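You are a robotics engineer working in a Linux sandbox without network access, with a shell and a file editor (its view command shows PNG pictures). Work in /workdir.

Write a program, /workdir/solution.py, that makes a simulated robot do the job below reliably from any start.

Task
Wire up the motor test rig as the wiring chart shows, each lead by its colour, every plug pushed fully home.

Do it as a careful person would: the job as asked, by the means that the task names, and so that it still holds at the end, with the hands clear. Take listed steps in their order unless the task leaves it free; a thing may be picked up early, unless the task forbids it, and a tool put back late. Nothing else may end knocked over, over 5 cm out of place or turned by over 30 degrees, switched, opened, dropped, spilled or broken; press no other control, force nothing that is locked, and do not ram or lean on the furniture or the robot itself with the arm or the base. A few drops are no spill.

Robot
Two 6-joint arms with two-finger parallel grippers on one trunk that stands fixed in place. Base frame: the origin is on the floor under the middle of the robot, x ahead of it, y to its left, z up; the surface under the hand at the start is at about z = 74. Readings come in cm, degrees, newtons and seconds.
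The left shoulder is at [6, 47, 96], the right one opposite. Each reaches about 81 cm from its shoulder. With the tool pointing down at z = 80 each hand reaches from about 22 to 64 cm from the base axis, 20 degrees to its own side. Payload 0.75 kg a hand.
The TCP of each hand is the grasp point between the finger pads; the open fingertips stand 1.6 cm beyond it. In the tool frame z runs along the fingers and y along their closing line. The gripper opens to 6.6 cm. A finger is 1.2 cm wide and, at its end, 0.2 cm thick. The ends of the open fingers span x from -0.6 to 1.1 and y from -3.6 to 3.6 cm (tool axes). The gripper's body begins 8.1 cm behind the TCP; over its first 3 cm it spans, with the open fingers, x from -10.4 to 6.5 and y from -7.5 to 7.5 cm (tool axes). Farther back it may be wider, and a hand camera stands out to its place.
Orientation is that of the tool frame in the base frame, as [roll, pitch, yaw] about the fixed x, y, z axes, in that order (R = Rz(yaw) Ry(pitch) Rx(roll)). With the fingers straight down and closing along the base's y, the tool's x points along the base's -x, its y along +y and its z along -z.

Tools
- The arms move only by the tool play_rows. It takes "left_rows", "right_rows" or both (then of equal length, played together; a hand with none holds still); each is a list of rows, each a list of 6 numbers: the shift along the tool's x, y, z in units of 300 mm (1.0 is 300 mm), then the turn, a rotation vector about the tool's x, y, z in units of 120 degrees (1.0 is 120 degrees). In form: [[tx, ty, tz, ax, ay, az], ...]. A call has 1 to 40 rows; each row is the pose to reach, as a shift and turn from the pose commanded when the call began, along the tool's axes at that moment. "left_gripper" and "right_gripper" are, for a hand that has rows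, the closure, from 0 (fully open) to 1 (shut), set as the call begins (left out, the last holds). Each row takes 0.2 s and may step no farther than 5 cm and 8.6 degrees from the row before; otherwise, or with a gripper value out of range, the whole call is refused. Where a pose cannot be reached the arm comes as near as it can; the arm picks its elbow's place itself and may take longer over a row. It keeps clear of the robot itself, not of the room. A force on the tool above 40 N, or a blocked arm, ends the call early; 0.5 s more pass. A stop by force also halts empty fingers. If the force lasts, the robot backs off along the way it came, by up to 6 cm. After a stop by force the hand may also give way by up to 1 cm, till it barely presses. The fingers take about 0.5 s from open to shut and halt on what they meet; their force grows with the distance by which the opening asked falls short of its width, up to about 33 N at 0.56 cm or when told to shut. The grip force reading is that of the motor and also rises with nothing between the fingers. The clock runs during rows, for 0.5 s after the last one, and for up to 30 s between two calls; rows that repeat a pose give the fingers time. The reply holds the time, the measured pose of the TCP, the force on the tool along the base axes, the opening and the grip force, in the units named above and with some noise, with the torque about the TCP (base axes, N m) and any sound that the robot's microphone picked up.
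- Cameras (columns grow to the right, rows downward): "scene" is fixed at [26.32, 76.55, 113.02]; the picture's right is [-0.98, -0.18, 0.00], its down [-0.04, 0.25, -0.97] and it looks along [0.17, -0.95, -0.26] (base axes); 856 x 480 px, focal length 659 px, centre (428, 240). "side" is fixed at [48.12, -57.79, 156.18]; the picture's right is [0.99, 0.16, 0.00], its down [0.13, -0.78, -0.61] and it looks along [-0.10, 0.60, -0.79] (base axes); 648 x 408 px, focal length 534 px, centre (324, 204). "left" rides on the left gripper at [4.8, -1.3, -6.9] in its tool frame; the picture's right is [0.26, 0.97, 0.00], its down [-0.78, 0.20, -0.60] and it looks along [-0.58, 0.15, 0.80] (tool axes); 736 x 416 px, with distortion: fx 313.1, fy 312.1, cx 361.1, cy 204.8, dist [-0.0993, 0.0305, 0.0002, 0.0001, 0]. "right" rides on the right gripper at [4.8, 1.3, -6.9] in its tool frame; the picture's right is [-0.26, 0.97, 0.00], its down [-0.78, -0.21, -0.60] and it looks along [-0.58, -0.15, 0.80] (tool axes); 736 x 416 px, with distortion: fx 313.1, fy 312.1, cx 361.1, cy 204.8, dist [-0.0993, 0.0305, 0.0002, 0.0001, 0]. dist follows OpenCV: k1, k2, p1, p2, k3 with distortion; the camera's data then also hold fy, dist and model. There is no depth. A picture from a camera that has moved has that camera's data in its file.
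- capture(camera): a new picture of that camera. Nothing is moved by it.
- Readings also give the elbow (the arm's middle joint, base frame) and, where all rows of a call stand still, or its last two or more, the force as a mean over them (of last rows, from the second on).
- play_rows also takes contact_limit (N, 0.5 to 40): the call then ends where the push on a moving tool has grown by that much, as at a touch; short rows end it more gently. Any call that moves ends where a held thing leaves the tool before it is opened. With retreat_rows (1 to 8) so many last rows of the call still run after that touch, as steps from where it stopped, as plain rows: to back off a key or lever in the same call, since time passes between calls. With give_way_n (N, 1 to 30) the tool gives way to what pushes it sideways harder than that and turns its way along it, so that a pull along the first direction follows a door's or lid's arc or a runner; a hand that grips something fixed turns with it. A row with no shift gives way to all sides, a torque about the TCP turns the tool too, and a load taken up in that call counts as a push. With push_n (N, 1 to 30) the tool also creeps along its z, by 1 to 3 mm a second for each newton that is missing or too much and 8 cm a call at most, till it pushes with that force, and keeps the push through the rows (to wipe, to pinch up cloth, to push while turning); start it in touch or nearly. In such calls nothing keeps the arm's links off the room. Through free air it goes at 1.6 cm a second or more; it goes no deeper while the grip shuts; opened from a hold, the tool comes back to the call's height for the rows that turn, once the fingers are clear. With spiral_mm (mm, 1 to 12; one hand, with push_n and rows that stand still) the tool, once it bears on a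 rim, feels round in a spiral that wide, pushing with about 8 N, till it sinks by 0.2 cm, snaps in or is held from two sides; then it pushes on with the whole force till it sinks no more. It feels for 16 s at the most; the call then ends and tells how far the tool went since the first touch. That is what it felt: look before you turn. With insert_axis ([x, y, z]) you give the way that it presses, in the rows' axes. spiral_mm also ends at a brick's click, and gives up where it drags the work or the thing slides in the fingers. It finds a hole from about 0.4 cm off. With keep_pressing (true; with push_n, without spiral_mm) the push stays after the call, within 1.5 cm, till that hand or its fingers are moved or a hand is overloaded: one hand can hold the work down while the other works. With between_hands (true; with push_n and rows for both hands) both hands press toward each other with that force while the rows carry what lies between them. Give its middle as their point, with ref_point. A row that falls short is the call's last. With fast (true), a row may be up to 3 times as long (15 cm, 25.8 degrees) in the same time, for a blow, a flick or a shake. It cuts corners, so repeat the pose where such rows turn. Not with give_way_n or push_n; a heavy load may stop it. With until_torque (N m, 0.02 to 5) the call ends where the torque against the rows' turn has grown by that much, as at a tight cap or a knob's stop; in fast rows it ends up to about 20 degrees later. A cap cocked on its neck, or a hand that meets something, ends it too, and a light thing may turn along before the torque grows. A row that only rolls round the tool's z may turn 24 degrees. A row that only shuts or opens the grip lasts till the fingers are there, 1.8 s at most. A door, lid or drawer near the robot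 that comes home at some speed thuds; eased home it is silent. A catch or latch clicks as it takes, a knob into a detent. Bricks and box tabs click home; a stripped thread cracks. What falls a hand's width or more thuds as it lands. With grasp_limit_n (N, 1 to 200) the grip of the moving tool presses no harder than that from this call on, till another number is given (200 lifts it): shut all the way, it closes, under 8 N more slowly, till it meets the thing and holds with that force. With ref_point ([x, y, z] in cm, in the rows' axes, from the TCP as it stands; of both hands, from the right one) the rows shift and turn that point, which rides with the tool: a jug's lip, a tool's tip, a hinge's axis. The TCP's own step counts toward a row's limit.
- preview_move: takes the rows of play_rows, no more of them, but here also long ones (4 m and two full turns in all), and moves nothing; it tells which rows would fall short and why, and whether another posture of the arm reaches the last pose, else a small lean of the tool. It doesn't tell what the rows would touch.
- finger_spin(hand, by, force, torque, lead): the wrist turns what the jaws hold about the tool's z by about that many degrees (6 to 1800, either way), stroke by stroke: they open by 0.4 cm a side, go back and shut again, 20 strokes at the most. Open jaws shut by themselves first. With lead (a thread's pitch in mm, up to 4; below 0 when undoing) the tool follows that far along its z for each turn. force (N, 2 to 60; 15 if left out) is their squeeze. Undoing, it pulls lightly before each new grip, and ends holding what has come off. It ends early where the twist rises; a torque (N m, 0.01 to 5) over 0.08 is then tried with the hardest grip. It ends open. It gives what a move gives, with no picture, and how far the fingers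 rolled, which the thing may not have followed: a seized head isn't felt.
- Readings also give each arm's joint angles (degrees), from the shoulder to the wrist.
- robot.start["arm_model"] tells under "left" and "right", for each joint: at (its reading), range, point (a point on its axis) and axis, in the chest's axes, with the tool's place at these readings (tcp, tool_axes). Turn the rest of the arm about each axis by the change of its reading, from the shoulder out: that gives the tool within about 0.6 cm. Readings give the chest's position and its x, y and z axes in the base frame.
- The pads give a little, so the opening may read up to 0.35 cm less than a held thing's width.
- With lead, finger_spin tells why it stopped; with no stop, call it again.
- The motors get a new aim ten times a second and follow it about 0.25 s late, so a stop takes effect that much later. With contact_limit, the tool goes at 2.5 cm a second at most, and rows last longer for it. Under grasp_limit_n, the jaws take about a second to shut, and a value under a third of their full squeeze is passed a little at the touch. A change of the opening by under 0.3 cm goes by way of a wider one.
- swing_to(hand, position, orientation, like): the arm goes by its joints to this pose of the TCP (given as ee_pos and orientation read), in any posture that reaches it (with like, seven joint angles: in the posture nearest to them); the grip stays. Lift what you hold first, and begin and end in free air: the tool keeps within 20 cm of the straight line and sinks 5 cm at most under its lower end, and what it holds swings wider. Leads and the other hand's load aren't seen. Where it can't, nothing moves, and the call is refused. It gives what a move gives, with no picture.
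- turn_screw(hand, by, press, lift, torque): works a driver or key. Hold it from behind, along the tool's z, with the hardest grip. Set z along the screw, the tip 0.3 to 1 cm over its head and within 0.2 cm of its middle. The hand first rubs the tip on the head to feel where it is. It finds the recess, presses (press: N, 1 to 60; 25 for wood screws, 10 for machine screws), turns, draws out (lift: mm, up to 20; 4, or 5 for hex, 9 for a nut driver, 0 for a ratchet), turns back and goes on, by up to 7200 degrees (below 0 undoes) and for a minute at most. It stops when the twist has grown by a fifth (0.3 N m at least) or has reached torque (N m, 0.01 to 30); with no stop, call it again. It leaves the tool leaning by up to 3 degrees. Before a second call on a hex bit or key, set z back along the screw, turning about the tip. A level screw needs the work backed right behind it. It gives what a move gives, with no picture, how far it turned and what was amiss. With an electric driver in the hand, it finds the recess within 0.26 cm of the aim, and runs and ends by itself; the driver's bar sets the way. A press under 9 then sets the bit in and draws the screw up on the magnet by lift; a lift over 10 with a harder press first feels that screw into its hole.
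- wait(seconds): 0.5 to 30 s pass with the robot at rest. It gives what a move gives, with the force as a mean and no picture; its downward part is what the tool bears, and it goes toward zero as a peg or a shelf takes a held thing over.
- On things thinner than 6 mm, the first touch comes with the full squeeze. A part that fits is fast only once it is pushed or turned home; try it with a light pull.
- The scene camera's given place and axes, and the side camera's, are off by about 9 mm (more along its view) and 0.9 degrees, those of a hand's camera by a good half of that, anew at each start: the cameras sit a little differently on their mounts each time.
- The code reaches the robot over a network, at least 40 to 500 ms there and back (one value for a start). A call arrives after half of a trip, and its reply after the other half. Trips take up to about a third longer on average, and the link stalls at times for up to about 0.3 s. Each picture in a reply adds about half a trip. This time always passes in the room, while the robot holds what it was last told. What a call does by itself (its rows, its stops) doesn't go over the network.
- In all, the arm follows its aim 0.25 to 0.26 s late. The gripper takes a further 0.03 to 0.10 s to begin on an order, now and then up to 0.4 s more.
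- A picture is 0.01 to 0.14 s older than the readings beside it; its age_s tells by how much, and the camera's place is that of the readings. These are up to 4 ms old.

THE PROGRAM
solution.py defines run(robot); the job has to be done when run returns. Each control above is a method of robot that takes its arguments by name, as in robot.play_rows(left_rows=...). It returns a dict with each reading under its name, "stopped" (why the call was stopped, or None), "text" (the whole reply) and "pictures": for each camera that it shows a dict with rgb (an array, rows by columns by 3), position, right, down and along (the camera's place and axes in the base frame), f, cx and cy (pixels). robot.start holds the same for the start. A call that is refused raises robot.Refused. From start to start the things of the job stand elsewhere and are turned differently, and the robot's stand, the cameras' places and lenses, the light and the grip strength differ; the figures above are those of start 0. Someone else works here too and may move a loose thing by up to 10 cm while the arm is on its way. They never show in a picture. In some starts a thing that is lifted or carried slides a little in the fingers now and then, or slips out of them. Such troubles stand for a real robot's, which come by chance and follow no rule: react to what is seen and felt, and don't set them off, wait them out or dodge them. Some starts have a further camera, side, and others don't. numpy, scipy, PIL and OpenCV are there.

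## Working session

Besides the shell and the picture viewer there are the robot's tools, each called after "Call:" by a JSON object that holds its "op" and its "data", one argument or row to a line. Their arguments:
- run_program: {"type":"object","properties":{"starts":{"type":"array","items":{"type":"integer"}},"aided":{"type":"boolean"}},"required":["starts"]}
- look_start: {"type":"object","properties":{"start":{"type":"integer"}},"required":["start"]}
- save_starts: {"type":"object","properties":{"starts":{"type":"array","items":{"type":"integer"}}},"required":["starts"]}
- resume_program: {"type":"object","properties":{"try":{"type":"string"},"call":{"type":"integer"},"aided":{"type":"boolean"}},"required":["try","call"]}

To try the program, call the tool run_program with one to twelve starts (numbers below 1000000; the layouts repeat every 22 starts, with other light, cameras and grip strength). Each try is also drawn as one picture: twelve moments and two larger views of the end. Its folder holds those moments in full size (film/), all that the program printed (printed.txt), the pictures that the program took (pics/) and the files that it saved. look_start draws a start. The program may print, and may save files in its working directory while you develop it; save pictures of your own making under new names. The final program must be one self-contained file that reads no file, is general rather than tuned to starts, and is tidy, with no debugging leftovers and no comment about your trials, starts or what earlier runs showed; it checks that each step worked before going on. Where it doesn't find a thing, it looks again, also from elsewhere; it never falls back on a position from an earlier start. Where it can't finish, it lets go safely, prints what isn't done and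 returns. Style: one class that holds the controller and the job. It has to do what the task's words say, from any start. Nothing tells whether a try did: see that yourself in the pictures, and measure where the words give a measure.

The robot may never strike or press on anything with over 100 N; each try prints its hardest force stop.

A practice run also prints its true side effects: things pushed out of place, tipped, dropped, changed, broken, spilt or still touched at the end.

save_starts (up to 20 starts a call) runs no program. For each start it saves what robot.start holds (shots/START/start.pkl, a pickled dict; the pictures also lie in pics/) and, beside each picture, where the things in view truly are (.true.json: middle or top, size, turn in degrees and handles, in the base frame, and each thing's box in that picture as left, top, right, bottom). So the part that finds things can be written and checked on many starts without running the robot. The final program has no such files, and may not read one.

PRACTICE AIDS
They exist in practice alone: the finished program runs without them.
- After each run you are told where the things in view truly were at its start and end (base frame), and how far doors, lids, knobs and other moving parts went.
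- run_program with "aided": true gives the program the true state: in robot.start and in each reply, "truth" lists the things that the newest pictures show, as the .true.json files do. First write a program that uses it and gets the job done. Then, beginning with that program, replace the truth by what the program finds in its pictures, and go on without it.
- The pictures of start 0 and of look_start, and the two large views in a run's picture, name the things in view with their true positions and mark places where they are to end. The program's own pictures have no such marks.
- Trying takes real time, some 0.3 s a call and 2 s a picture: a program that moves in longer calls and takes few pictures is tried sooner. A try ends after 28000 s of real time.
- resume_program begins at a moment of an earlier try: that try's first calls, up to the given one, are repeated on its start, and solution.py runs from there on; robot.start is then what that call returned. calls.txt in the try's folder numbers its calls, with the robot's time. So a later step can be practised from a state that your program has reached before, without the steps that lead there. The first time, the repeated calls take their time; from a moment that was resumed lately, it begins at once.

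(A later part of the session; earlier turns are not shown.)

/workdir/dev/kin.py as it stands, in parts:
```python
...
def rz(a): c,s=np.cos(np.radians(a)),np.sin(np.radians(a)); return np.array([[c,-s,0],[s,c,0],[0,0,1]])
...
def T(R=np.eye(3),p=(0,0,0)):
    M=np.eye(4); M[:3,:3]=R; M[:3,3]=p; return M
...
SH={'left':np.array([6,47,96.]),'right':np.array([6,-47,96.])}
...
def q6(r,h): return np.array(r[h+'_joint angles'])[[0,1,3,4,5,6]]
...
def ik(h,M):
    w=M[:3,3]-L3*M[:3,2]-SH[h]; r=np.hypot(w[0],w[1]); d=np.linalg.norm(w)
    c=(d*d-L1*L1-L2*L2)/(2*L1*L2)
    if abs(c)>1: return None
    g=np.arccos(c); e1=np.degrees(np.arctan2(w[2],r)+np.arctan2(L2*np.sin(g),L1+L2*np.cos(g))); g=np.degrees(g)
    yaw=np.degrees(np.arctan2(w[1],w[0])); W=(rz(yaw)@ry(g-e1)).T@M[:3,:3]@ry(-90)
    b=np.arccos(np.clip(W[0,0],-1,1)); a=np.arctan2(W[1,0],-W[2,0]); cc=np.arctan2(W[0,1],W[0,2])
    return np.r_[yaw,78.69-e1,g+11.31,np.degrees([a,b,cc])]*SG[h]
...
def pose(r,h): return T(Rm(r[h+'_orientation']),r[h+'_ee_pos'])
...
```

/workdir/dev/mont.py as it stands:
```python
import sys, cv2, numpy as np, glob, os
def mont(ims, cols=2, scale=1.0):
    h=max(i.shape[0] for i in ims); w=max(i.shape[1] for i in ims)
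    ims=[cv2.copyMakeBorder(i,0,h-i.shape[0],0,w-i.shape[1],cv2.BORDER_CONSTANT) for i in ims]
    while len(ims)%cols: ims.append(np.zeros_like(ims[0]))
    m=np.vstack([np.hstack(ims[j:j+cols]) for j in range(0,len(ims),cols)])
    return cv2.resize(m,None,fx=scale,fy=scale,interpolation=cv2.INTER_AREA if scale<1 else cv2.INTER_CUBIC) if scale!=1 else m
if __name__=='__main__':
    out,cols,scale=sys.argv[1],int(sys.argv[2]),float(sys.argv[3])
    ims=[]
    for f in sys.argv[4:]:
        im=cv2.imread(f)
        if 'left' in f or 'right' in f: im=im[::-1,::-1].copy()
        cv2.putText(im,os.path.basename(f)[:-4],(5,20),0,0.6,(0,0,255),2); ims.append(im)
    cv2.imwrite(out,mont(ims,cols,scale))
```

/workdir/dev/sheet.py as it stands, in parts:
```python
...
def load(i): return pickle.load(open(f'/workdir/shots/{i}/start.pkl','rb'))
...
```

Call:
{"op": "run_program", "data": {
  "starts": [0,2,9],
  "aided": true
}}

```text
start 0: the program ran to its end; ended at 181 s after 156 calls; force stops 0; side effects: none; picture: runs/004_start0/film.png
truly, at the start (base frame, cm): red test lead middle [35.6, 10.3, 75.7]; red plug middle [33.8, -3.1, 76.0], turned 180.0 degrees; red plug middle [37.4, -3.1, 76.0], turned 1.0 degrees; yellow test lead middle [35.7, -27.1, 75.7]; yellow plug middle [33.8, -13.7, 76.0], turned 0.0 degrees; yellow plug middle [37.5, -13.7, 76.0], turned 180.0 degrees; black test lead middle [42.6, 13.4, 75.6]; black plug middle [40.8, -3.1, 76.0], turned 0.0 degrees; black plug middle [44.4, -3.0, 76.0], turned 0.0 degrees; green test lead middle [42.7, -27.0, 75.7]; green plug middle [40.8, -13.7, 76.0], turned 177.0 degrees; green plug middle [44.4, -13.7, 76.0], turned 180.0 degrees; blue test lead middle [49.7, -27.0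, 75.7]; blue plug middle [47.8, -13.6, 76.0], turned 180.0 degrees; blue plug middle [51.4, -13.6, 76.0], turned 179.0 degrees; motor test rig middle [48.1, -8.3, 81.0], turned -90.0 degrees
truly, at the end (base frame, cm): red test lead middle [35.6, 10.3, 75.7]; red plug middle [33.8, -3.1, 76.0], turned 180.0 degrees; red plug middle [37.4, -3.1, 76.0], turned 1.0 degrees; yellow test lead middle [35.7, -27.1, 75.7]; yellow plug middle [33.8, -13.7, 76.0], turned 0.0 degrees; yellow plug middle [37.5, -13.7, 76.0], turned 180.0 degrees; black test lead middle [42.6, 13.4, 75.6]; black plug middle [40.8, -3.1, 76.0], turned 0.0 degrees; black plug middle [44.4, -3.0, 76.0], turned 0.0 degrees; green test lead middle [42.7, -27.0, 75.7]; green plug middle [40.8, -13.7, 76.0], turned 177.0 degrees; green plug middle [44.4, -13.7, 76.0], turned 180.0 degrees; blue test lead middle [49.7, -27.0, 75.7]; blue plug middle [47.8, -13.6, 76.0], turned 180.0 degrees; blue plug middle [51.4, -13.6, 76.0], turned 179.0 degrees; motor test rig middle [48.1, -8.3, 81.0], turned -90.0 degrees
] [-1.17  0.88 -0.03] F [10.7, 11.8, -7.2] None t 142.1 [ 46.4  30.  103.2 -39.5  37.1  73.9] 6.6
right to [45.52 -9.26 81.28] err [ 0.08 -0.22  0.24] [-0.25 -0.34 -0.13] F [-10.8, -14.1, 3.1] None t 144.1 [ 50.1  39.6  81.5 -25.3  47.2  64.5] 6.6
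right to [ 46.35 -11.38  81.88] err [-0.23 -0.18 -1.38] [-1.46  1.02  0.39] F [10.1, 10.7, -6.6] None t 146.1 [ 44.4  33.2  99.3 -24.8  19.1  74. ] 6.6
right to [47.45 -0.24 81.32] err [ 0.1  -0.23  0.09] [-0.26 -0.15 -0.47] F [-12.7, -17.0, 3.0] None t 148.3 [ 52.7  48.3  66.9 -21.9  40.4  68. ] 6.6
right to [ 35.47 -13.47  83.94] err [-0.07 -0.06 -0.8 ] [-0.77  0.52 -0.29] F [7.5, 10.0, -6.8] None t 151.9 [ 47.9  19.3 114.    4.2  25.8 -38.8] 3.32
right to [ 35.95 -20.92  81.28] err [ 0.04  0.14 -0.39] [-0.45  0.2   0.02] F [7.5, 6.3, -4.1] None t 153.9 [ 36.3  18.8 119.5  19.6  30.  -71.3] 6.6
right to [ 36.24 -13.44  82.2 ] err [-0.08 -0.32  0.3 ] [-0.08 -0.07  0.  ] F [-7.0, -9.6, 4.0] None t 156.1 [ 46.7  20.5 113.6   5.4  24.7 -15.8] 6.6
right to [ 41.21 -13.1   81.36] err [-0.11  0.05  0.36] [-0.25 -0.41  0.29] F [-11.1, -8.4, 1.5] None t 158.0 [ 42.5  26.6 105.5   9.2  25.2 -19.3] 6.6
right to [ 36.53 -12.3   84.22] err [ 0.13 -0.14 -0.86] [-0.98  0.4  -0.14] F [9.9, 9.6, -6.9] None t 159.8 [ 50.2  20.9 111.3  -9.5  25.5  -8.5] 6.6
right to [38.26 -8.29 85.43] err [ 0.07 -0.29  0.28] [-0.15 -0.37 -0.25] F [-8.4, -11.5, 1.0] None t 161.4 [ 50.5  23.6 101.3  -2.7  31.1 -19.9] 6.6
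right to [ 34.8  -24.59  82.57] err [ 0.07  0.23 -0.44] [-0.3   0.55  0.22] F [10.0, 5.9, -6.7] None t 164.0 [ 26.2  15.1 125.1  39.1  36.7 -92.7] 1.14
right to [40.9  -4.37 86.06] err [-0.13 -0.27  0.04] [-0.14 -0.45 -0.1 ] F [-13.3, -14.7, -0.3] None t 167.0 [ 45.6  38.2  72.5  16.1  60.4 -54.9] 6.55
right to [37.23 -6.86 86.75] err [-0.13 -0.27 -1.35] [-1.53  0.86  0.22] F [12.8, 12.3, -3.4] None t 168.6 [ 46.   29.6  90.2  20.4  49.3 -49.8] 6.55
right to [ 43.65 -24.37  81.34] err [0.21 0.41 0.1 ] [ 0.26 -0.14  0.02] F [5.3, 3.3, -0.5] None t 171.5 [ 24.4  27.8 101.9  21.4  47.5 -74.5] 6.55
right to [34.82 -4.51 82.22] err [ 0.09 -0.31  0.23] [-0.47 -0.37  0.22] F [-8.1, -10.8, 3.4] None t 174.5 [ 48.2  33.1  91.8  28.3  44.2 -37.4] 6.55
right to [ 42.58 -23.74  87.56] err [ 0.01  0.08 -0.8 ] [-0.34  1.17  0.42] F [11.8, 6.6, -3.2] None t 177.5 [ 26.   14.2 114.2  25.6  34.9 -52.2] 6.55
right to [ 32. -36. 100.] err [-0.04  0.04 -0.66] [-0.   0.7  0.3] F [4.0, 2.7, -5.4] None t 180.4 [ 25.9 -18.4 122.5  -4.3  67.7  26.9] 6.55

start 2: the program ran to its end; ended at 229 s after 156 calls; force stops 0; side effects: none; picture: runs/004_start2/film.png
truly, at the start (base frame, cm): red test lead middle [30.2, 11.5, 75.7]; red plug middle [28.3, -1.9, 76.0], turned 179.0 degrees; red plug middle [31.9, -1.9, 76.0], turned 1.0 degrees; yellow test lead middle [30.0, -25.9, 75.7]; yellow plug middle [28.3, -12.5, 76.0], turned 0.0 degrees; yellow plug middle [31.9, -12.5, 76.0], turned 180.0 degrees; black test lead middle [37.2, 14.5, 75.6]; black plug middle [35.3, -1.9, 76.0], turned 0.0 degrees; black plug middle [38.9, -1.9, 76.0], turned 0.0 degrees; green test lead middle [37.0, -25.9, 75.7]; green plug middle [35.3, -12.5, 76.0], turned 176.0 degrees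; green plug middle [38.9, -12.5, 76.0], turned 179.0 degrees; blue test lead middle [44.0, -25.9, 75.7]; blue plug middle [42.3, -12.5, 76.0], turned 179.0 degrees; blue plug middle [45.9, -12.5, 76.0], turned 179.0 degrees; motor test rig middle [42.6, -7.2, 81.0], turned -90.0 degrees
truly, at the end (base frame, cm): red test lead middle [30.2, 11.5, 75.7]; red plug middle [28.3, -1.9, 76.0], turned 179.0 degrees; red plug middle [31.9, -1.9, 76.0], turned 1.0 degrees; yellow test lead middle [30.0, -25.9, 75.7]; yellow plug middle [28.3, -12.5, 76.0], turned 0.0 degrees; yellow plug middle [31.9, -12.5, 76.0], turned 180.0 degrees; black test lead middle [37.1, 14.6, 75.6]; black plug middle [35.3, -1.9, 76.0], turned 1.0 degrees; black plug middle [39.1, -1.8, 76.0], turned 3.0 degrees; green test lead middle [37.0, -25.9, 75.7]; green plug middle [35.3, -12.5, 76.0], turned 177.0 degrees; green plug middle [38.9, -12.5, 76.0], turned 179.0 degrees; blue test lead middle [44.0, -25.9, 75.7]; blue plug middle [42.3, -12.5, 76.0], turned 179.0 degrees; blue plug middle [45.9, -12.5, 76.0], turned 179.0 degrees; motor test rig middle [42.6, -7.2, 81.0], turned -90.0 degrees
] F [-7.4, -14.1, 3.1] None t 180.2 [ 58.1  44.3  81.7 -40.1  57.2  79.2] 6.62
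right to [ 41.6  -25.34  81.83] err [-0.77  5.27 -1.36] [-9.64 -2.55 -4.06] F [8.4, 12.1, -6.8] None t 182.9 [ 52.5  30.2 107.3 -49.6  47.5  85.8] 6.62
right to [ 39.01 -26.43  81.89] err [-0.67  5.47 -1.28] [-9.84 -2.71 -3.97] F [7.2, 10.9, -6.9] None t 185.3 [ 52.   23.6 117.8 -52.   36.8 100.9] 6.62
right to [39.1  -6.24 81.07] err [ 0.94  4.81 -3.29] [-9.02 -3.33 -4.23] F [-8.8, -18.2, 3.8] None t 188.8 [ 64.2  52.2  68.7 -40.3  57.1  90.8] 6.62
right to [ 36.07 -21.23  86.24] err [-0.61  6.45 -2.6 ] [-9.2  -2.97 -3.82] F [7.6, 11.7, -5.6] None t 192.2 [ 50.9  21.3 107.2 -11.   41.4  11.1] 3.29
right to [ 31.4  -11.61  86.56] err [ 0.03  6.19 -3.47] [-8.98 -3.26 -4.27] F [-5.1, -11.3, 3.3] None t 195.1 [ 62.   26.6 101.  -14.5  35.2  11.6] 6.58
right to [ 29.62 -15.72  86.7 ] err [ 0.05  6.86 -4.01] [-9.9  -3.09 -4.06] F [5.8, 10.9, -6.3] None t 197.3 [ 63.3  23.  107.8 -19.6  36.6  28.6] 6.58
right to [ 29.57 -25.18  87.3 ] err [-0.92  7.3  -2.22] [-9.01 -3.04 -4.03] F [9.5, 9.3, -5.8] None t 200.9 [ 41.4  11.6 121.5  29.9  43.4 -70.8] 6.58
right to [ 29.17 -16.51  82.7 ] err [ 0.17  6.24 -2.5 ] [-8.95 -3.58 -3.94] F [-2.5, -8.9, 2.9] None t 203.9 [ 63.7  25.3 110.3 -24.4  34.8  16. ] 6.58
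right to [ 34.57 -11.12  85.13] err [ 0.3   6.12 -3.28] [-8.81 -3.61 -4.07] F [-8.5, -13.0, 2.3] None t 206.5 [ 57.1  31.3  95.   -6.8  36.2 -31.3] 6.58
right to [ 35.   -19.55  87.77] err [-0.77  6.78 -3.04] [-9.52 -2.74 -3.75] F [8.4, 11.2, -5.5] None t 209.2 [ 46.4  20.8 105.8  13.4  42.6 -58.4] 1.23
right to [ 30.48 -25.79  85.56] err [-0.83  6.69 -1.74] [-9.63 -2.82 -3.8 ] F [9.4, 9.6, -3.2] None t 212.3 [ 51.5   7.1 131.8  -9.6  20.2   8.8] 6.6
right to [ 29.1  -17.21  86.29] err [-0.3   6.45 -2.52] [-8.64 -3.58 -4.23] F [-8.6, -10.2, 0.8] None t 215.3 [ 52.5  20.6 108.3  17.   43.  -47. ] 6.6
right to [ 31.88 -21.99  87.18] err [-0.72  6.71 -2.57] [-9.46 -2.84 -3.88] F [7.8, 8.6, -3.6] None t 217.9 [ 52.5  14.1 116.8  -3.1  35.5 -15.5] 6.6
right to [32.54 -7.34 85.34] err [ 0.48  5.87 -3.85] [-9.09 -3.55 -4.17] F [-10.3, -16.0, 0.6] None t 220.9 [ 55.4  42.   74.2  12.1  60.3 -35. ] 6.6
right to [ 34.21 -13.87  81.68] err [-0.1   5.6  -4.05] [-10.12  -2.52  -3.96] F [9.3, 12.6, -5.8] None t 223.4 [ 52.1  34.2  98.3   7.9  36.4 -44.8] 6.6
right to [ 32. -36. 100.] err [-2.39  8.9  -0.51] [-9.65 -2.45 -3.62] F [-1.3, -0.1, -9.3] None t 228.3 [ 50.4  -8.5 113.7 -16.4  75.5  57.3] 6.6

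start 9: the program ran to its end; ended at 177 s after 156 calls; force stops 0; side effects: none; picture: runs/004_start9/film.png
truly, at the start (base frame, cm): red test lead middle [38.1, 11.1, 75.7]; red plug middle [36.3, -2.3, 76.0], turned 179.0 degrees; red plug middle [39.9, -2.3, 76.0], turned 1.0 degrees; yellow test lead middle [38.0, -26.4, 75.7]; yellow plug middle [36.2, -12.9, 76.0], turned 0.0 degrees; yellow plug middle [39.8, -12.9, 76.0], turned 180.0 degrees; black test lead middle [45.1, 14.1, 75.6]; black plug middle [43.3, -2.4, 76.0], turned 0.0 degrees; black plug middle [46.9, -2.4, 76.0], turned 0.0 degrees; green test lead middle [45.0, -26.3, 75.7]; green plug middle [43.2, -13.0, 76.0], turned 176.0 degrees; green plug middle [46.8, -13.0, 76.0], turned 179.0 degrees; blue test lead middle [52.0, -26.4, 75.7]; blue plug middle [50.2, -13.0, 76.0], turned 179.0 degrees; blue plug middle [53.8, -13.0, 76.0], turned 179.0 degrees; motor test rig middle [50.6, -7.7, 81.0], turned -90.0 degrees
truly, at the end (base frame, cm): red test lead middle [38.1, 11.1, 75.7]; red plug middle [36.3, -2.3, 76.0], turned 179.0 degrees; red plug middle [39.9, -2.3, 76.0], turned 1.0 degrees; yellow test lead middle [38.0, -26.4, 75.7]; yellow plug middle [36.2, -12.9, 76.0], turned 0.0 degrees; yellow plug middle [39.8, -12.9, 76.0], turned 180.0 degrees; black test lead middle [45.1, 14.1, 75.6]; black plug middle [43.3, -2.4, 76.0], turned 0.0 degrees; black plug middle [46.9, -2.4, 76.0], turned 0.0 degrees; green test lead middle [45.0, -26.3, 75.7]; green plug middle [43.2, -13.0, 76.0], turned 176.0 degrees; green plug middle [46.8, -13.0, 76.0], turned 179.0 degrees; blue test lead middle [52.0, -26.4, 75.7]; blue plug middle [50.2, -13.0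, 76.0], turned 179.0 degrees; blue plug middle [53.8, -13.0, 76.0], turned 179.0 degrees; motor test rig middle [50.6, -7.7, 81.0], turned -90.0 degrees
08  0.08 -0.84] [0.1  0.79 0.1 ] F [11.3, 4.8, -7.7] None t 139.6 [ 24.2  22.5 114.5 -34.   31.   54.8] 6.6
right to [ 47.76 -31.71  81.33] err [ 0.06  0.1  -0.74] [-0.29  0.94 -0.23] F [7.4, 5.0, -4.9] None t 141.1 [ 24.   22.5 117.1 -27.7  18.5  46.8] 6.6
right to [ 50.49 -27.83  81.87] err [ 0.13 -0.12  0.23] [ 0.25 -0.17 -0.31] F [-11.2, -8.8, 3.5] None t 142.6 [ 31.5  27.9 104.2 -39.1  34.3  61.5] 6.6
right to [ 48.88 -37.19  81.99] err [ 0.14  0.19 -0.88] [0.19 0.94 0.13] F [12.4, 2.5, -8.1] None t 144.4 [  6.9  21.9 116.9  37.6  23.2 -25.5] 6.6
right to [ 40.68 -10.61  83.27] err [ 0.02 -0.19  0.24] [-0.19 -0.3  -0.25] F [-9.9, -8.8, 2.8] None t 148.3 [ 40.   27.3 101.   29.9  33.1 -79. ] 3.29
right to [39.66 -7.19 84.46] err [-0.15 -0.45 -1.  ] [-1.16  0.38 -0.04] F [-2.7, -4.5, -5.3] None t 150.6 [ 51.   27.3 101.6  -9.3  23.6  -2.3] 6.61
right to [ 44.62 -19.61  81.39] err [-0.2   0.08 -0.87] [-0.37  0.82  0.01] F [8.4, 7.0, -6.5] None t 152.8 [ 31.9  25.5 112.6  30.1  17.7 -52.1] 6.61
right to [ 44.18 -26.89  87.59] err [-0.41 -0.04 -1.32] [-0.3   1.5   0.03] F [-0.8, 0.1, -9.4] None t 155.0 [ 21.2  17.9 107.4  20.1  47.2 -79.5] 6.61
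right to [43.27 -9.55 81.04] err [ 0.07 -0.29  0.26] [-0.14 -0.33  0.17] F [-8.6, -10.5, 3.9] None t 157.7 [ 47.1  32.8  94.9 -12.1  30.2 -12.1] 6.61
right to [ 43.88 -26.34  84.84] err [-0.    0.14  0.29] [ 0.13 -0.21 -0.14] F [-9.6, -2.1, 1.0] None t 160.1 [ 15.6  28.4  96.5  32.8  65.8 -94.4] 6.61
right to [46.18 -7.81 83.79] err [ 0.02 -0.3   0.21] [ 0.05 -0.1  -0.03] F [-13.4, -11.5, 2.7] None t 162.8 [ 38.5  39.4  75.9  20.3  51.9 -22. ] 1.19
right to [46.53 -6.14 85.11] err [-0.02 -0.34 -1.75] [-1.65  1.43 -0.25] F [15.3, 12.5, -4.3] None t 165.1 [ 42.8  37.3  82.3  10.9  36.4 -48.5] 6.6
right to [38.25 -7.67 87.86] err [-0.04 -0.19 -1.27] [-1.24  0.85  0.2 ] F [12.1, 11.5, -4.4] None t 166.9 [ 46.7  22.8 102.1  19.9  29.8 -30.2] 6.6
right to [ 43.01 -14.13  85.86] err [-0.09  0.02  0.18] [ 0.21 -0.48  0.14] F [-9.8, -4.4, 1.3] None t 168.8 [ 33.8  26.4  96.   28.1  45.9 -50.5] 6.6
right to [ 40.66 -11.9   84.78] err [-0.1  -0.18 -1.14] [-0.91  1.17 -0.53] F [12.0, 8.4, -4.4] None t 170.5 [ 39.7  26.4 101.3  24.5  35.5 -62. ] 6.6
right to [38.15 -4.04 83.25] err [ 0.1  -0.22  0.26] [-0.04 -0.33 -0.29] F [-9.2, -13.3, 2.0] None t 172.6 [52.  32.4 89.8  4.5 37.2 -2.4] 6.6
right to [ 32. -36. 100.] err [ 0.15  0.27 -0.22] [0.2  0.3  0.13] F [9.0, 4.8, -0.6] None t 176.5 [ 26.2 -18.4 121.6  -4.4  68.   27.3] 6.6
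```

```bash
cd /workdir; python3 - <<'E'
import pickle,sys,numpy as np
sys.path.insert(0,'dev')
from kin import *
L=pickle.load(open('runs/004_start2/log.pkl','rb'))['log']
prev={'left':0,'right':0}
for i,e in enumerate(L):
    h=e['cam']
    if h=='scene': continue
    d=np.linalg.norm(pose(e['read'],h)[:3,3]-e['cmd'][h][:3,3])
    if abs(d-prev[h])>2: 
        print(i,h,d,q6(L[i-1]['read'],h),ik(h,e['cmd'][h]),q6(e['read'],h),e['read']['clock']-L[i-1]['read']['clock']); print([l for l in e['read']['text'].split('\n') if ':' not in l or len(l)>70], e['read']['stopped'], [k for k in e['read'] if not k.startswith(('left_','right_'))])
    prev[h]=d
E
```

```text
61 right 5.64024360128668 [ 49.1  24.4 115.2 -45.1  26.   92.2] [ 16.59  16.37 129.73  71.54  19.43 -48.16] [ 32.7  18.5 126.5   6.8   7.1  29.1] 2.5999999999999943
["right hand out of reach, approached as far as the arm can: row 3 (row 3: the arm can't take that pose from this posture; short by 0.6 cm and 1.0 degrees)"] None ['stopped', 'text', 'clock', 'right hand out of reach, approached as far as the arm can', "right joints allow a turn about the tool's z of", 'chest position', 'chest axes', 'truth', 'pictures']
```

```bash
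cd /workdir; python3 -c "import matplotlib; print(matplotlib.__version__)"; cat > dev/fr.py <<'E'
import pickle,sys,numpy as np
from kin import *
for run in ('004_start0','004_start9','004_start2'):
  L=pickle.load(open(f'/workdir/runs/{run}/log.pkl','rb'))['log']
  if run[-1]=='2': L=L[:60]
  for h in SH:
    E=[e for e in L if e['cam']==h]; D=[];X=[]
    for a,b in zip(E,E[1:]):
        A,B=a['cmd'][h],b['cmd'][h]; w=Rot.from_matrix(A[:3,:3].T@B[:3,:3]).as_rotvec()
        M=T(A[:3,:3]@Rot.from_rotvec(w*.85).as_matrix(),A[:3,3]*.15+B[:3,3]*.85)
        D.append(ik(h,B)-ik(h,M)); X.append(ik(h,B)-ik(h,pose(b['read'],h)))
    D,X=np.array(D),np.array(X)
    print(run,h,' | '.join('+%.2f±%.2f %.2f±%.2f'%(X[D[:,j]>.3,j].mean(),X[D[:,j]>.3,j].std(),X[D[:,j]<-.3,j].mean(),X[D[:,j]<-.3,j].std()) for j in range(6)))
E
python3 dev/fr.py
```

```text
004_start0 left +0.08±0.06 -0.27±0.10 | +0.52±0.20 -1.51±0.32 | +0.43±0.23 -0.47±0.33 | +-0.12±0.31 -0.51±0.29 | +0.11±0.30 -0.37±0.13 | +0.30±0.29 -0.06±0.38
004_start0 right +0.15±0.13 -0.17±0.12 | +0.37±0.31 -1.63±0.32 | +0.58±0.24 -0.24±0.37 | +0.55±0.33 -0.02±0.32 | +-0.02±0.29 -0.45±0.16 | +0.16±0.39 -0.44±0.39
004_start9 left +0.15±0.09 -0.16±0.13 | +0.69±0.14 -1.42±0.23 | +0.23±0.20 -0.56±0.31 | +-0.18±0.56 -0.67±0.45 | +0.33±0.25 -0.34±0.18 | +0.43±0.27 0.03±0.55
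004_start9 right +0.14±0.09 -0.14±0.16 | +0.47±0.25 -1.66±0.26 | +0.54±0.21 -0.34±0.22 | +0.22±0.51 0.07±0.47 | +0.12±0.18 -0.47±0.28 | +0.15±0.40 -0.28±0.43
004_start2 left +0.11±0.15 -0.03±0.15 | +0.52±0.37 -1.27±0.35 | +0.41±0.23 -0.37±0.54 | +0.13±0.46 -0.10±0.40 | +0.21±0.32 -0.17±0.21 | +0.13±0.25 -0.08±0.47
004_start2 right +0.20±0.10 -0.14±0.23 | +0.57±0.38 -1.24±0.37 | +0.48±0.14 -0.55±0.51 | +0.70±0.26 0.48±0.34 | +0.13±0.27 -0.58±0.20 | +-0.18±0.29 -0.49±0.23Traceback (most recent call last):
  File "<string>", line 1, in <module>
    import matplotlib; print(matplotlib.__version__)
    ^^^^^^^^^^^^^^^^^
ModuleNotFoundError: No module named 'matplotlib'
```

```bash
cd /workdir; python3 - <<'E'
import pickle,sys,numpy as np,cv2
sys.path.insert(0,'dev')
from kin import *
from mont import mont
ims=[]
for h in ('left','right'):
    S=[pickle.load(open(f'shots/{i}/start.pkl','rb'))['pictures'][h]['rgb'] for i in range(26)]
    ims.append(np.mean(S,0).astype('u1')[::-1,::-1,::-1])
L=pickle.load(open('runs/004_start0/log.pkl','rb'))['log']
E=[e for e in L if e['cam']=='left']
for i in (0,6,18,24): ims.append(np.clip(255*(E[i]['pic']['rgb'][::-1,::-1,::-1]/255.)**.6,0,255).astype('u1'))
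cv2.imwrite('v/a.jpg',mont(ims))
E
```

```text
(no output)
```

View /workdir/v/a.jpg

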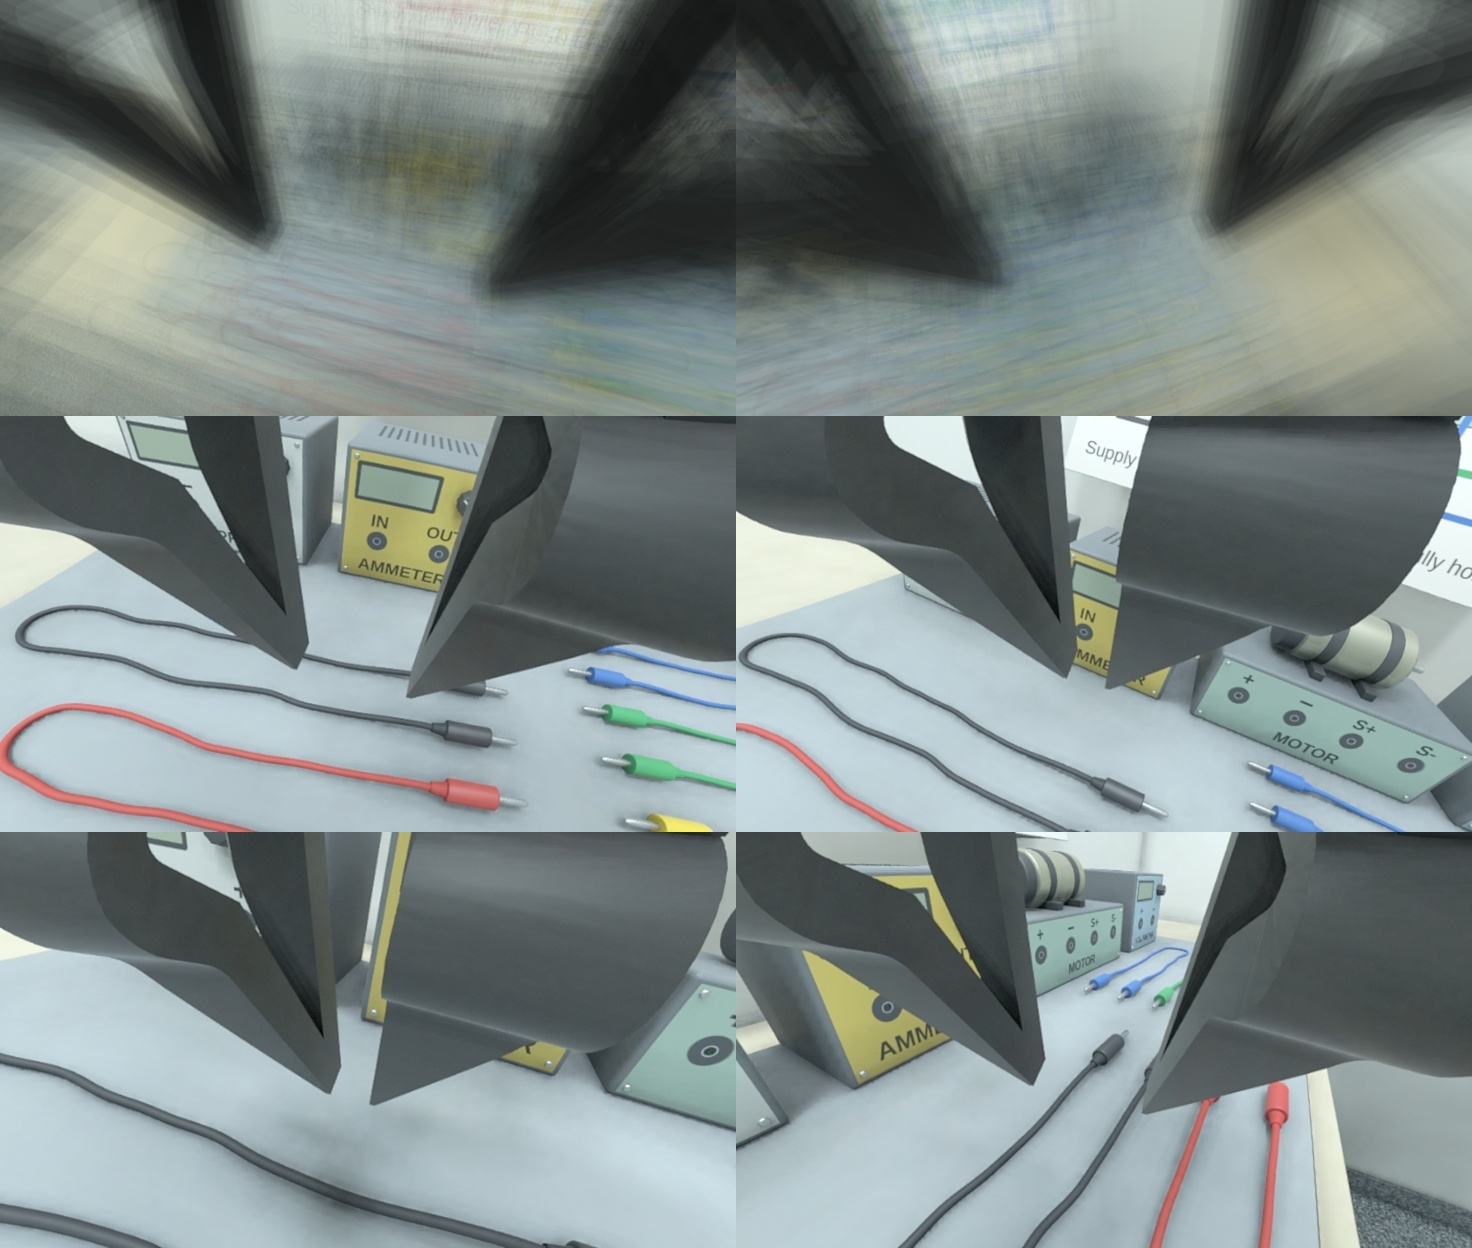

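```bash
cd /workdir; cat > dev/trk.py <<'E'
import numpy as np, cv2, pickle
from kin import *
from scipy.ndimage import gaussian_filter1d
inv=np.linalg.inv
def cam_pose(p):
    R=np.array([p['right'],p['down'],p['along']]).T; u,_,v=np.linalg.svd(R); return T(u@v,p['position'])
def expm(d): return T(Rot.from_rotvec(d[3:]).as_matrix(),d[:3])
def logm(M): return np.r_[M[:3,3],Rot.from_matrix(M[:3,:3]).as_rotvec()]
class View:
    def __init__(s,p):
        s.rgb=p['rgb']; s.f=np.array([p['f'],p.get('fy',p['f'])]); s.c=np.array([p['cx'],p['cy']]); s.k=np.array(p.get('dist',np.zeros(5)))
        s.g=np.log(cv2.GaussianBlur(s.rgb.astype('f4').mean(2),(0,0),0.6)+20); s.h,s.w=s.g.shape
        s.hid=np.zeros(s.g.shape,'u1')
    def px(s,q):
        z=np.maximum(q[...,2:],.3); x=q[...,:2]/z; r=(x*x).sum(-1,keepdims=True); a,b=x[...,:1],x[...,1:]
        x=x*(1+s.k[0]*r+s.k[1]*r*r)+np.concatenate([2*s.k[2]*a*b+s.k[3]*(r+2*a*a),s.k[2]*(r+2*b*b)+2*s.k[3]*a*b],-1)
        return np.clip(x*s.f+s.c,-3000,3000)
    def proj(s,Cm,P): return s.px((P-Cm[:3,3])@Cm[:3,:3])
    def at(s,im,uv,interp=cv2.INTER_LINEAR):
        sh=uv.shape[:-1]; m=uv.reshape(sh[0],-1,2).astype('f4')
        return cv2.remap(im,m[...,0],m[...,1],interp,borderMode=cv2.BORDER_REPLICATE).reshape(sh+im.shape[2:])
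    def free(s,uv):
        return (uv[...,0]>2)&(uv[...,0]<s.w-3)&(uv[...,1]>2)&(uv[...,1]<s.h-3)&(s.at(s.hid,uv,cv2.INTER_NEAREST)==0)
def dark_mask(v):
    g=cv2.GaussianBlur(v.rgb,(0,0),1).max(2); m=(g<70).astype('u1')
    m=cv2.morphologyEx(m,cv2.MORPH_OPEN,np.ones((9,9),'u1')); n,l,st,_=cv2.connectedComponentsWithStats(m)
    m=np.isin(l,[i for i in range(1,n) if st[i,4]>4000 and st[i,1]+st[i,3]>=v.h-1]).astype('u1')
    return cv2.dilate(m,np.ones((7,7),'u1'))
GEO=dict(X=7.,zs=79.3,r=.86,zb=75.6,zt=86.2,zm=82.1,d0=82.85,d1=85.25,
 s0=30.45,s1=24.7,s2=13.85,s3=8.45,s4=-.2,s5=-4.9,s6=-9.7,s7=-14.5,s8=-24.2,s9=-29.8,
 a0=34.9,b0=20.1,a1=16.7,b1=5.65,a2=2.1,b2=-17.1,a3=-21.3,b3=-33.,
 e0=34.15,f0=28.25,e1=15.95,f1=10.05,e3=-22.,f3=-28.,bx=-16.5,by=38.,bz=75.4,kx=16.5)
def model(g,step=.6):
    P=[];Tn=[];N=[];K=[]
    def line(a,b,n,k,st=step):
        a,b=np.array(a,float),np.array(b,float); L=np.linalg.norm(b-a); m=int(round(L0[len(cnt)]/st)) if len(L0)>len(cnt) else None
        if m is None: L0.append(L); m=int(round(L/st))
        cnt.append(1)
        for t in (np.arange(m)+.5)/m: P.append(a+(b-a)*t); Tn.append((b-a)/L); N.append(n); K.append(k)
    cnt=[]; X=g['X']
    def rect(y0,y1,z0,z1,k,top=True):
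        line((X,y0,z0+.2),(X,y0,z1-.2),(0,-1,0),k); line((X,y1,z0+.2),(X,y1,z1-.2),(0,1,0),k)
        line((X,y0-.2,z0),(X,y1+.2,z0),(0,0,1),k); line((X,y0-.2,z1),(X,y1+.2,z1),(0,0,-1),k)
    for i in range(4):
        rect(g[f'a{i}'],g[f'b{i}'],g['zb'],g['zm'] if i==2 else g['zt'],0)
        if i!=2: rect(g[f'e{i}'],g[f'f{i}'],g['d0'],g['d1'],1)
    for i in range(10):
        for a in np.arange(16)*np.pi/8:
            n=np.array([0,np.cos(a),np.sin(a)]); P.append(np.array([X+g.get('sx',0),g[f's{i}'],g['zs']])+g['r']*n); Tn.append((0,-n[2],n[1])); N.append(n); K.append(2)
    line((g['bx'],-37,g['bz']),(g['bx'],37,g['bz']),(-1,0,0),3,2)
    for sg in(1,-1): line((-16,sg*g['by'],g['bz']),(6,sg*g['by'],g['bz']),(0,sg,0),3,2)
    return np.array(P),np.array(Tn,float),np.array(N,float),np.array(K)
L0=[]
def normals(v,Cm,P,Tn,N):
    q=(P-Cm[:3,3])@Cm[:3,:3]; u=v.px(q); t=v.proj(Cm,P+.02*Tn)-u; t/=np.linalg.norm(t,axis=1,keepdims=True)+1e-9
    n=np.c_[-t[:,1],t[:,0]]; d=((v.proj(Cm,P+.02*N)-u)*n).sum(1)/.02
    good=(q[:,2]>2)&(np.hypot(q[:,0],q[:,1])<1.8*q[:,2])&(np.abs(d)>2.5)
    return u,t,n*np.sign(d)[:,None],good
def search(v,u,t,n,R,thr=.03):
    s=np.arange(-R-2,R+2.01,.5); uv=u[:,None,None]+n[:,None,None]*s[None,:,None,None]+t[:,None,None]*np.array([-1.5,0,1.5])[None,None,:,None]
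    pr=v.at(v.g,uv).mean(2); fr=v.free(uv).all(2); d=np.zeros_like(pr); d[:,1:-1]=pr[:,2:]-pr[:,:-2]
    fr[:,2:-2]&=fr[:,4:]&fr[:,:-4]
    pk=np.zeros_like(fr); pk[:,4:-4]=(d[:,4:-4]>=d[:,3:-5])&(d[:,4:-4]>d[:,5:-3]); pk&=fr&(d>thr)
    sc=np.where(pk,np.minimum(d,.2)*np.exp(-.5*(s/R)**2),0); i=np.clip(sc.argmax(1),1,len(s)-2); k=np.arange(len(u))
    a,b,c=d[k,i-1],d[k,i],d[k,i+1]
    return s[i]+.25*(a-c)/np.minimum(a-2*b+c,-1e-6), sc.max(1)>0, b
def jac(v,Cm,P,n):
    u=v.proj(Cm,P); return np.stack([((v.proj(Cm@expm(e*1e-4),P)-u)*n).sum(1)/1e-4 for e in np.eye(6)],1)
def coarse(v,Cm,M,W=45,rolls=(-5,-2.5,0,2.5,5),dz=(0,)):
    gx,gy=[cv2.GaussianBlur(np.clip(cv2.Sobel(v.g,-1,a,1-a)/8,-.15,.15)*(v.hid==0),(0,0),1.5) for a in(1,0)]
    gx,gy=[np.pad(x,2*W) for x in(gx,gy)]; out=[]
    for r in rolls:
      for z in dz:
        C2=Cm@T(rz(r),(0,0,z)); u,t,n,good=normals(v,C2,*M[:3]); ui=np.round(u).astype(int)
        good&=(ui[:,0]>-W)&(ui[:,0]<v.w+W)&(ui[:,1]>-W)&(ui[:,1]<v.h+W); S=np.zeros((2*W+1,2*W+1),'f4')
        for (x,y),(a,b),k in zip(ui[good]+W,n[good],M[3][good]): S+=(a*gx[y:y+2*W+1,x:x+2*W+1]+b*gy[y:y+2*W+1,x:x+2*W+1])*(1.5 if k==2 else 1)
        if not good.any(): continue
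        y,x=np.unravel_index(S.argmax(),S.shape); c=u[good].mean(0); c=np.clip(c,[150,60],[v.w-150,v.h-60])
        a=np.r_[(c-v.c)/v.f,1]; b=np.r_[(c+[x-W,y-W]-v.c)/v.f,1]; w=np.cross(b/np.linalg.norm(b),a/np.linalg.norm(a))
        out.append((S.max(),C2@expm(np.r_[0,0,0,w])))
    return sorted(out,key=lambda x:-x[0])
def fit(v,C0,Cov,M,Cm=None,ranges=(8,8,5,4,3,2,2)):
    Cm=C0.copy() if Cm is None else Cm; W0=inv(Cov); H=W0; info=None
    for R in ranges:
        u,t,n,good=normals(v,Cm,*M[:3]); good&=v.free(u[:,None])[:,0]; idx=np.flatnonzero(good)
        if len(idx)<5: return C0,inv(W0),None
        e,found,st=search(v,u[idx],t[idx],n[idx],R); seen=len(idx); idx=idx[found]; e=e[found]
        if len(idx)<5: return C0,inv(W0),None
        J=jac(v,Cm,M[0][idx],n[idx]); d=np.zeros(6); d0=logm(inv(Cm)@C0); sg=R/4
        for _ in range(5):
            w=1/(1+((e-J@d)/sg)**2)**2/(2*sg)**2; H=W0+J.T@(J*w[:,None]); d=np.linalg.solve(H,W0@d0+J.T@(w*e))
        info=dict(idx=idx,uv=u[idx]+n[idx]*e[:,None],n=n[idx],res=e-J@d,seen=seen,inl=int((np.abs(e-J@d)<1).sum()),H=H-W0)
        Cm=Cm@expm(d)
    return Cm,inv(H),info
def draw(v,Cm,M,info):
    im=np.ascontiguousarray(v.rgb[:,:,::-1]); u,t,n,good=normals(v,Cm,*M[:3])
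    for p in u[good]: cv2.circle(im,tuple(int(round(x)) for x in p),1,(0,0,255),-1)
    if info:
        for p in u[info['idx'][np.abs(info['res'])<1]]: cv2.circle(im,tuple(int(round(x)) for x in p),1,(0,255,0),-1)
    return im[::-1,::-1].copy()
E
cat > dev/cal1.py <<'E'
from trk import *
from mont import mont
import json,os,sys
from scipy.optimize import least_squares
if os.path.exists('/workdir/dev/geo.json'): GEO.update(json.load(open('/workdir/dev/geo.json')))
M=model(GEO); Cov=np.diag([.8,.8,.8,.06,.06,.06])**2; out=[]
for run in ('004_start0','004_start9','004_start2'):
    D=pickle.load(open(f'/workdir/runs/{run}/log.pkl','rb'))
    for e in D['log']:
        if e['cam']=='scene': continue
        v=View(e['pic']); v.hid=dark_mask(v); C0=inv(D['G'])@cam_pose(e['pic'])
        R=[fit(v,C0,Cov,M,c,(10,8,8,5,4,3,2,2)) for s,c in coarse(v,C0,M)[:3]]
        R=[r for r in R if r[2]]
        if not R: continue
        Cm,S,info=max(R,key=lambda r:r[2]['inl'])
        out.append(dict(run=run,e=e,C0=C0,C=Cm,S=S,info=info,G=D['G']))
        if len(out)%12==1: out[-1]['im']=draw(v,Cm,M,info)
pickle.dump(out,open('/workdir/dev/cal1.pkl','wb'))
print([(o['info']['inl'],o['info']['seen']) for o in out][::3])
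cv2.imwrite('/workdir/v/a.jpg',mont([o['im'] for o in out if 'im' in o][:6]))
E
time python3 dev/cal1.py
```

```text
[(125, 149), (172, 208), (154, 201), (163, 197), (91, 150), (98, 168), (20, 54), (94, 152), (202, 279), (101, 141), (66, 94), (157, 244), (112, 136), (158, 192), (108, 149), (151, 236), (92, 120), (97, 137), (134, 197), (90, 132), (85, 164), (243, 332), (34, 42), (158, 187), (108, 149), (185, 250), (118, 160), (152, 186), (35, 131), (104, 167), (47, 58), (55, 77), (188, 274), (102, 140), (106, 163), (207, 304), (227, 365), (96, 136), (47, 51), (117, 162), (99, 122), (120, 152), (67, 163), (97, 130), (40, 73), (218, 310), (91, 111), (231, 282), (171, 242), (104, 112), (43, 55), (119, 156), (124, 165), (92, 119), (55, 70), (150, 218), (145, 252), (228, 356), (152, 178), (219, 322), (108, 159), (145, 205), (15, 43), (190, 273), (93, 141), (106, 151), (34, 67), (96, 153), (133, 221), (104, 172), (53, 102), (209, 328)]
real	1m4.560s
user	1m0.831s
sys	0m3.672s
```

View /workdir/v/a.jpg

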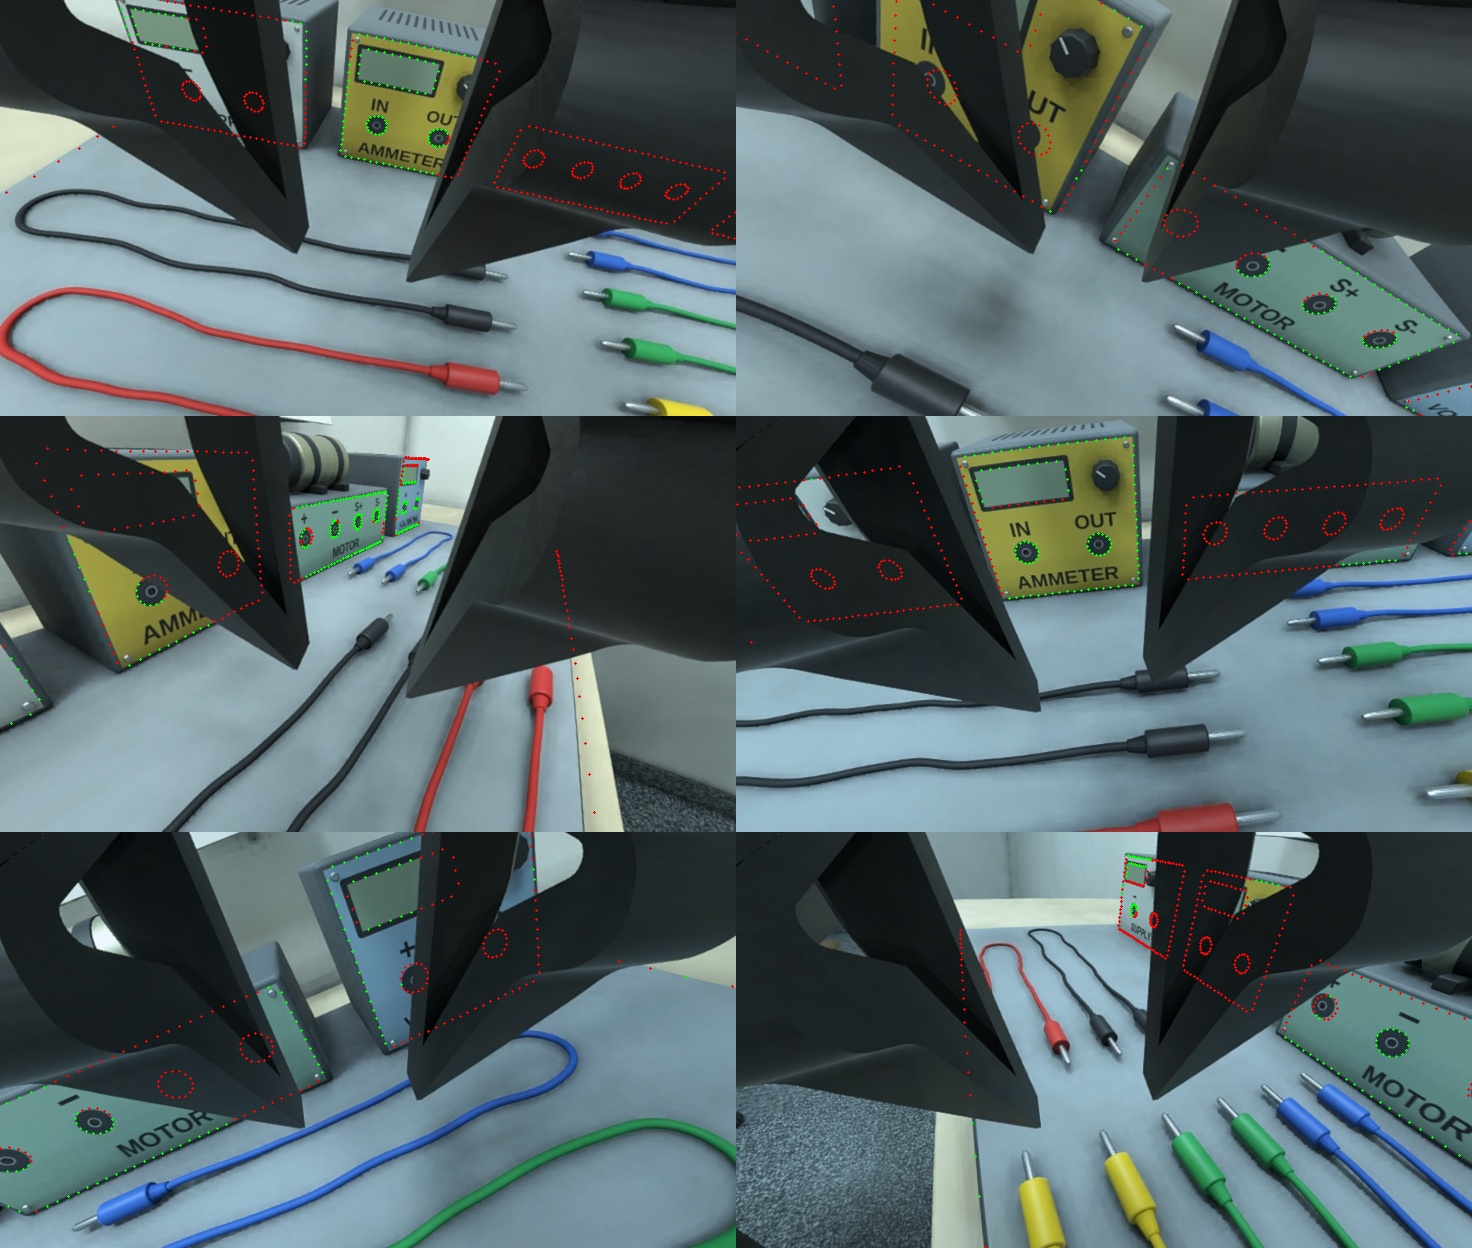

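```bash
cd /workdir; cat > dev/cal2.py <<'E'
from trk import *
import json,os,sys
GEO['sx']=0.; GEO['bx']=-16.
if os.path.exists('/workdir/dev/geo.json'): GEO.update(json.load(open('/workdir/dev/geo.json')))
O=pickle.load(open('/workdir/dev/cal1.pkl','rb')); Cov=np.diag([.8,.8,.8,.06,.06,.06])**2
V=[]
for o in O:
    v=View(o['e']['pic']); v.hid=dark_mask(v); V.append(v)
keys=[k for k in GEO if k not in('X','zs','s2','s7','kx','bz')]
for it,rg in enumerate([(6,4),(6,4),(4,3),(3,2),(2,2),(2,2)]):
    M=model(GEO); dP=np.stack([(model({**GEO,k:GEO[k]+.01})[0]-M[0])/.01 for k in keys],-1)
    H=np.eye(len(keys))*10; g=np.zeros(len(keys)); rs=[]
    for o,v in zip(O,V):
        Cm,S,info=fit(v,o['C0'],Cov,M,o['C'],rg)
        if not info: continue
        o.update(C=Cm,S=S,info=info)
        if info['inl']<70 or info['inl']<.5*info['seen']: continue
        i=info['idx']; P=M[0][i]; n=info['n']; u=v.proj(Cm,P); e=((info['uv']-u)*n).sum(1)
        J=jac(v,Cm,P,n); JP=np.stack([((v.proj(Cm,P+.01*a)-u)*n).sum(1)/.01 for a in np.eye(3)],1); K=np.einsum('na,nak->nk',JP,dP[i])
        w=1/(1+(e/(rg[0]/3))**2)**2; A=J.T@(J*w[:,None])+inv(Cov)*.2; B=J.T@(K*w[:,None])
        H+=K.T@(K*w[:,None])-B.T@np.linalg.solve(A,B); g+=K.T@(w*e)-B.T@np.linalg.solve(A,J.T@(w*e)); rs+=list(e)
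    d=np.linalg.solve(H,g)
    for k,x in zip(keys,d): GEO[k]+=x
    print(it,np.median(np.abs(rs)),len(rs),np.abs(d).max())
print({k:round(float(x),3) for k,x in GEO.items()})
json.dump(GEO,open('/workdir/dev/geo.json','w')); pickle.dump(O,open('/workdir/dev/cal1.pkl','wb'))
E
time python3 dev/cal2.py
```

```text
0 0.30545664520318594 36162 0.819122314133022
1 0.20885597282639312 37340 0.35217698342294745
2 0.14886717532000174 38015 0.10959971768700452
3 0.11365392547511347 37940 0.017831559167967612
4 0.1101715849020293 37951 0.01717543941213125
5 0.10977066290749019 37964 0.026061793869437896
{'X': 7.0, 'zs': 79.3, 'r': 0.825, 'zb': 75.652, 'zt': 85.919, 'zm': 82.108, 'd0': 82.774, 'd1': 85.024, 's0': 30.067, 's1': 24.469, 's2': 13.85, 's3': 8.641, 's4': -0.065, 's5': -4.874, 's6': -9.686, 's7': -14.5, 's8': -23.739, 's9': -28.958, 'a0': 34.386, 'b0': 20.143, 'a1': 16.625, 'b1': 5.876, 'a2': 2.35, 'b2': -16.952, 'a3': -20.964, 'b3': -31.701, 'e0': 33.601, 'f0': 27.957, 'e1': 15.833, 'f1': 10.189, 'e3': -21.764, 'f3': -27.4, 'bx': -16.031, 'by': 37.748, 'bz': 75.4, 'kx': 16.5, 'sx': -0.019}
real	0m29.937s
user	0m28.364s
sys	0m2.646s
```

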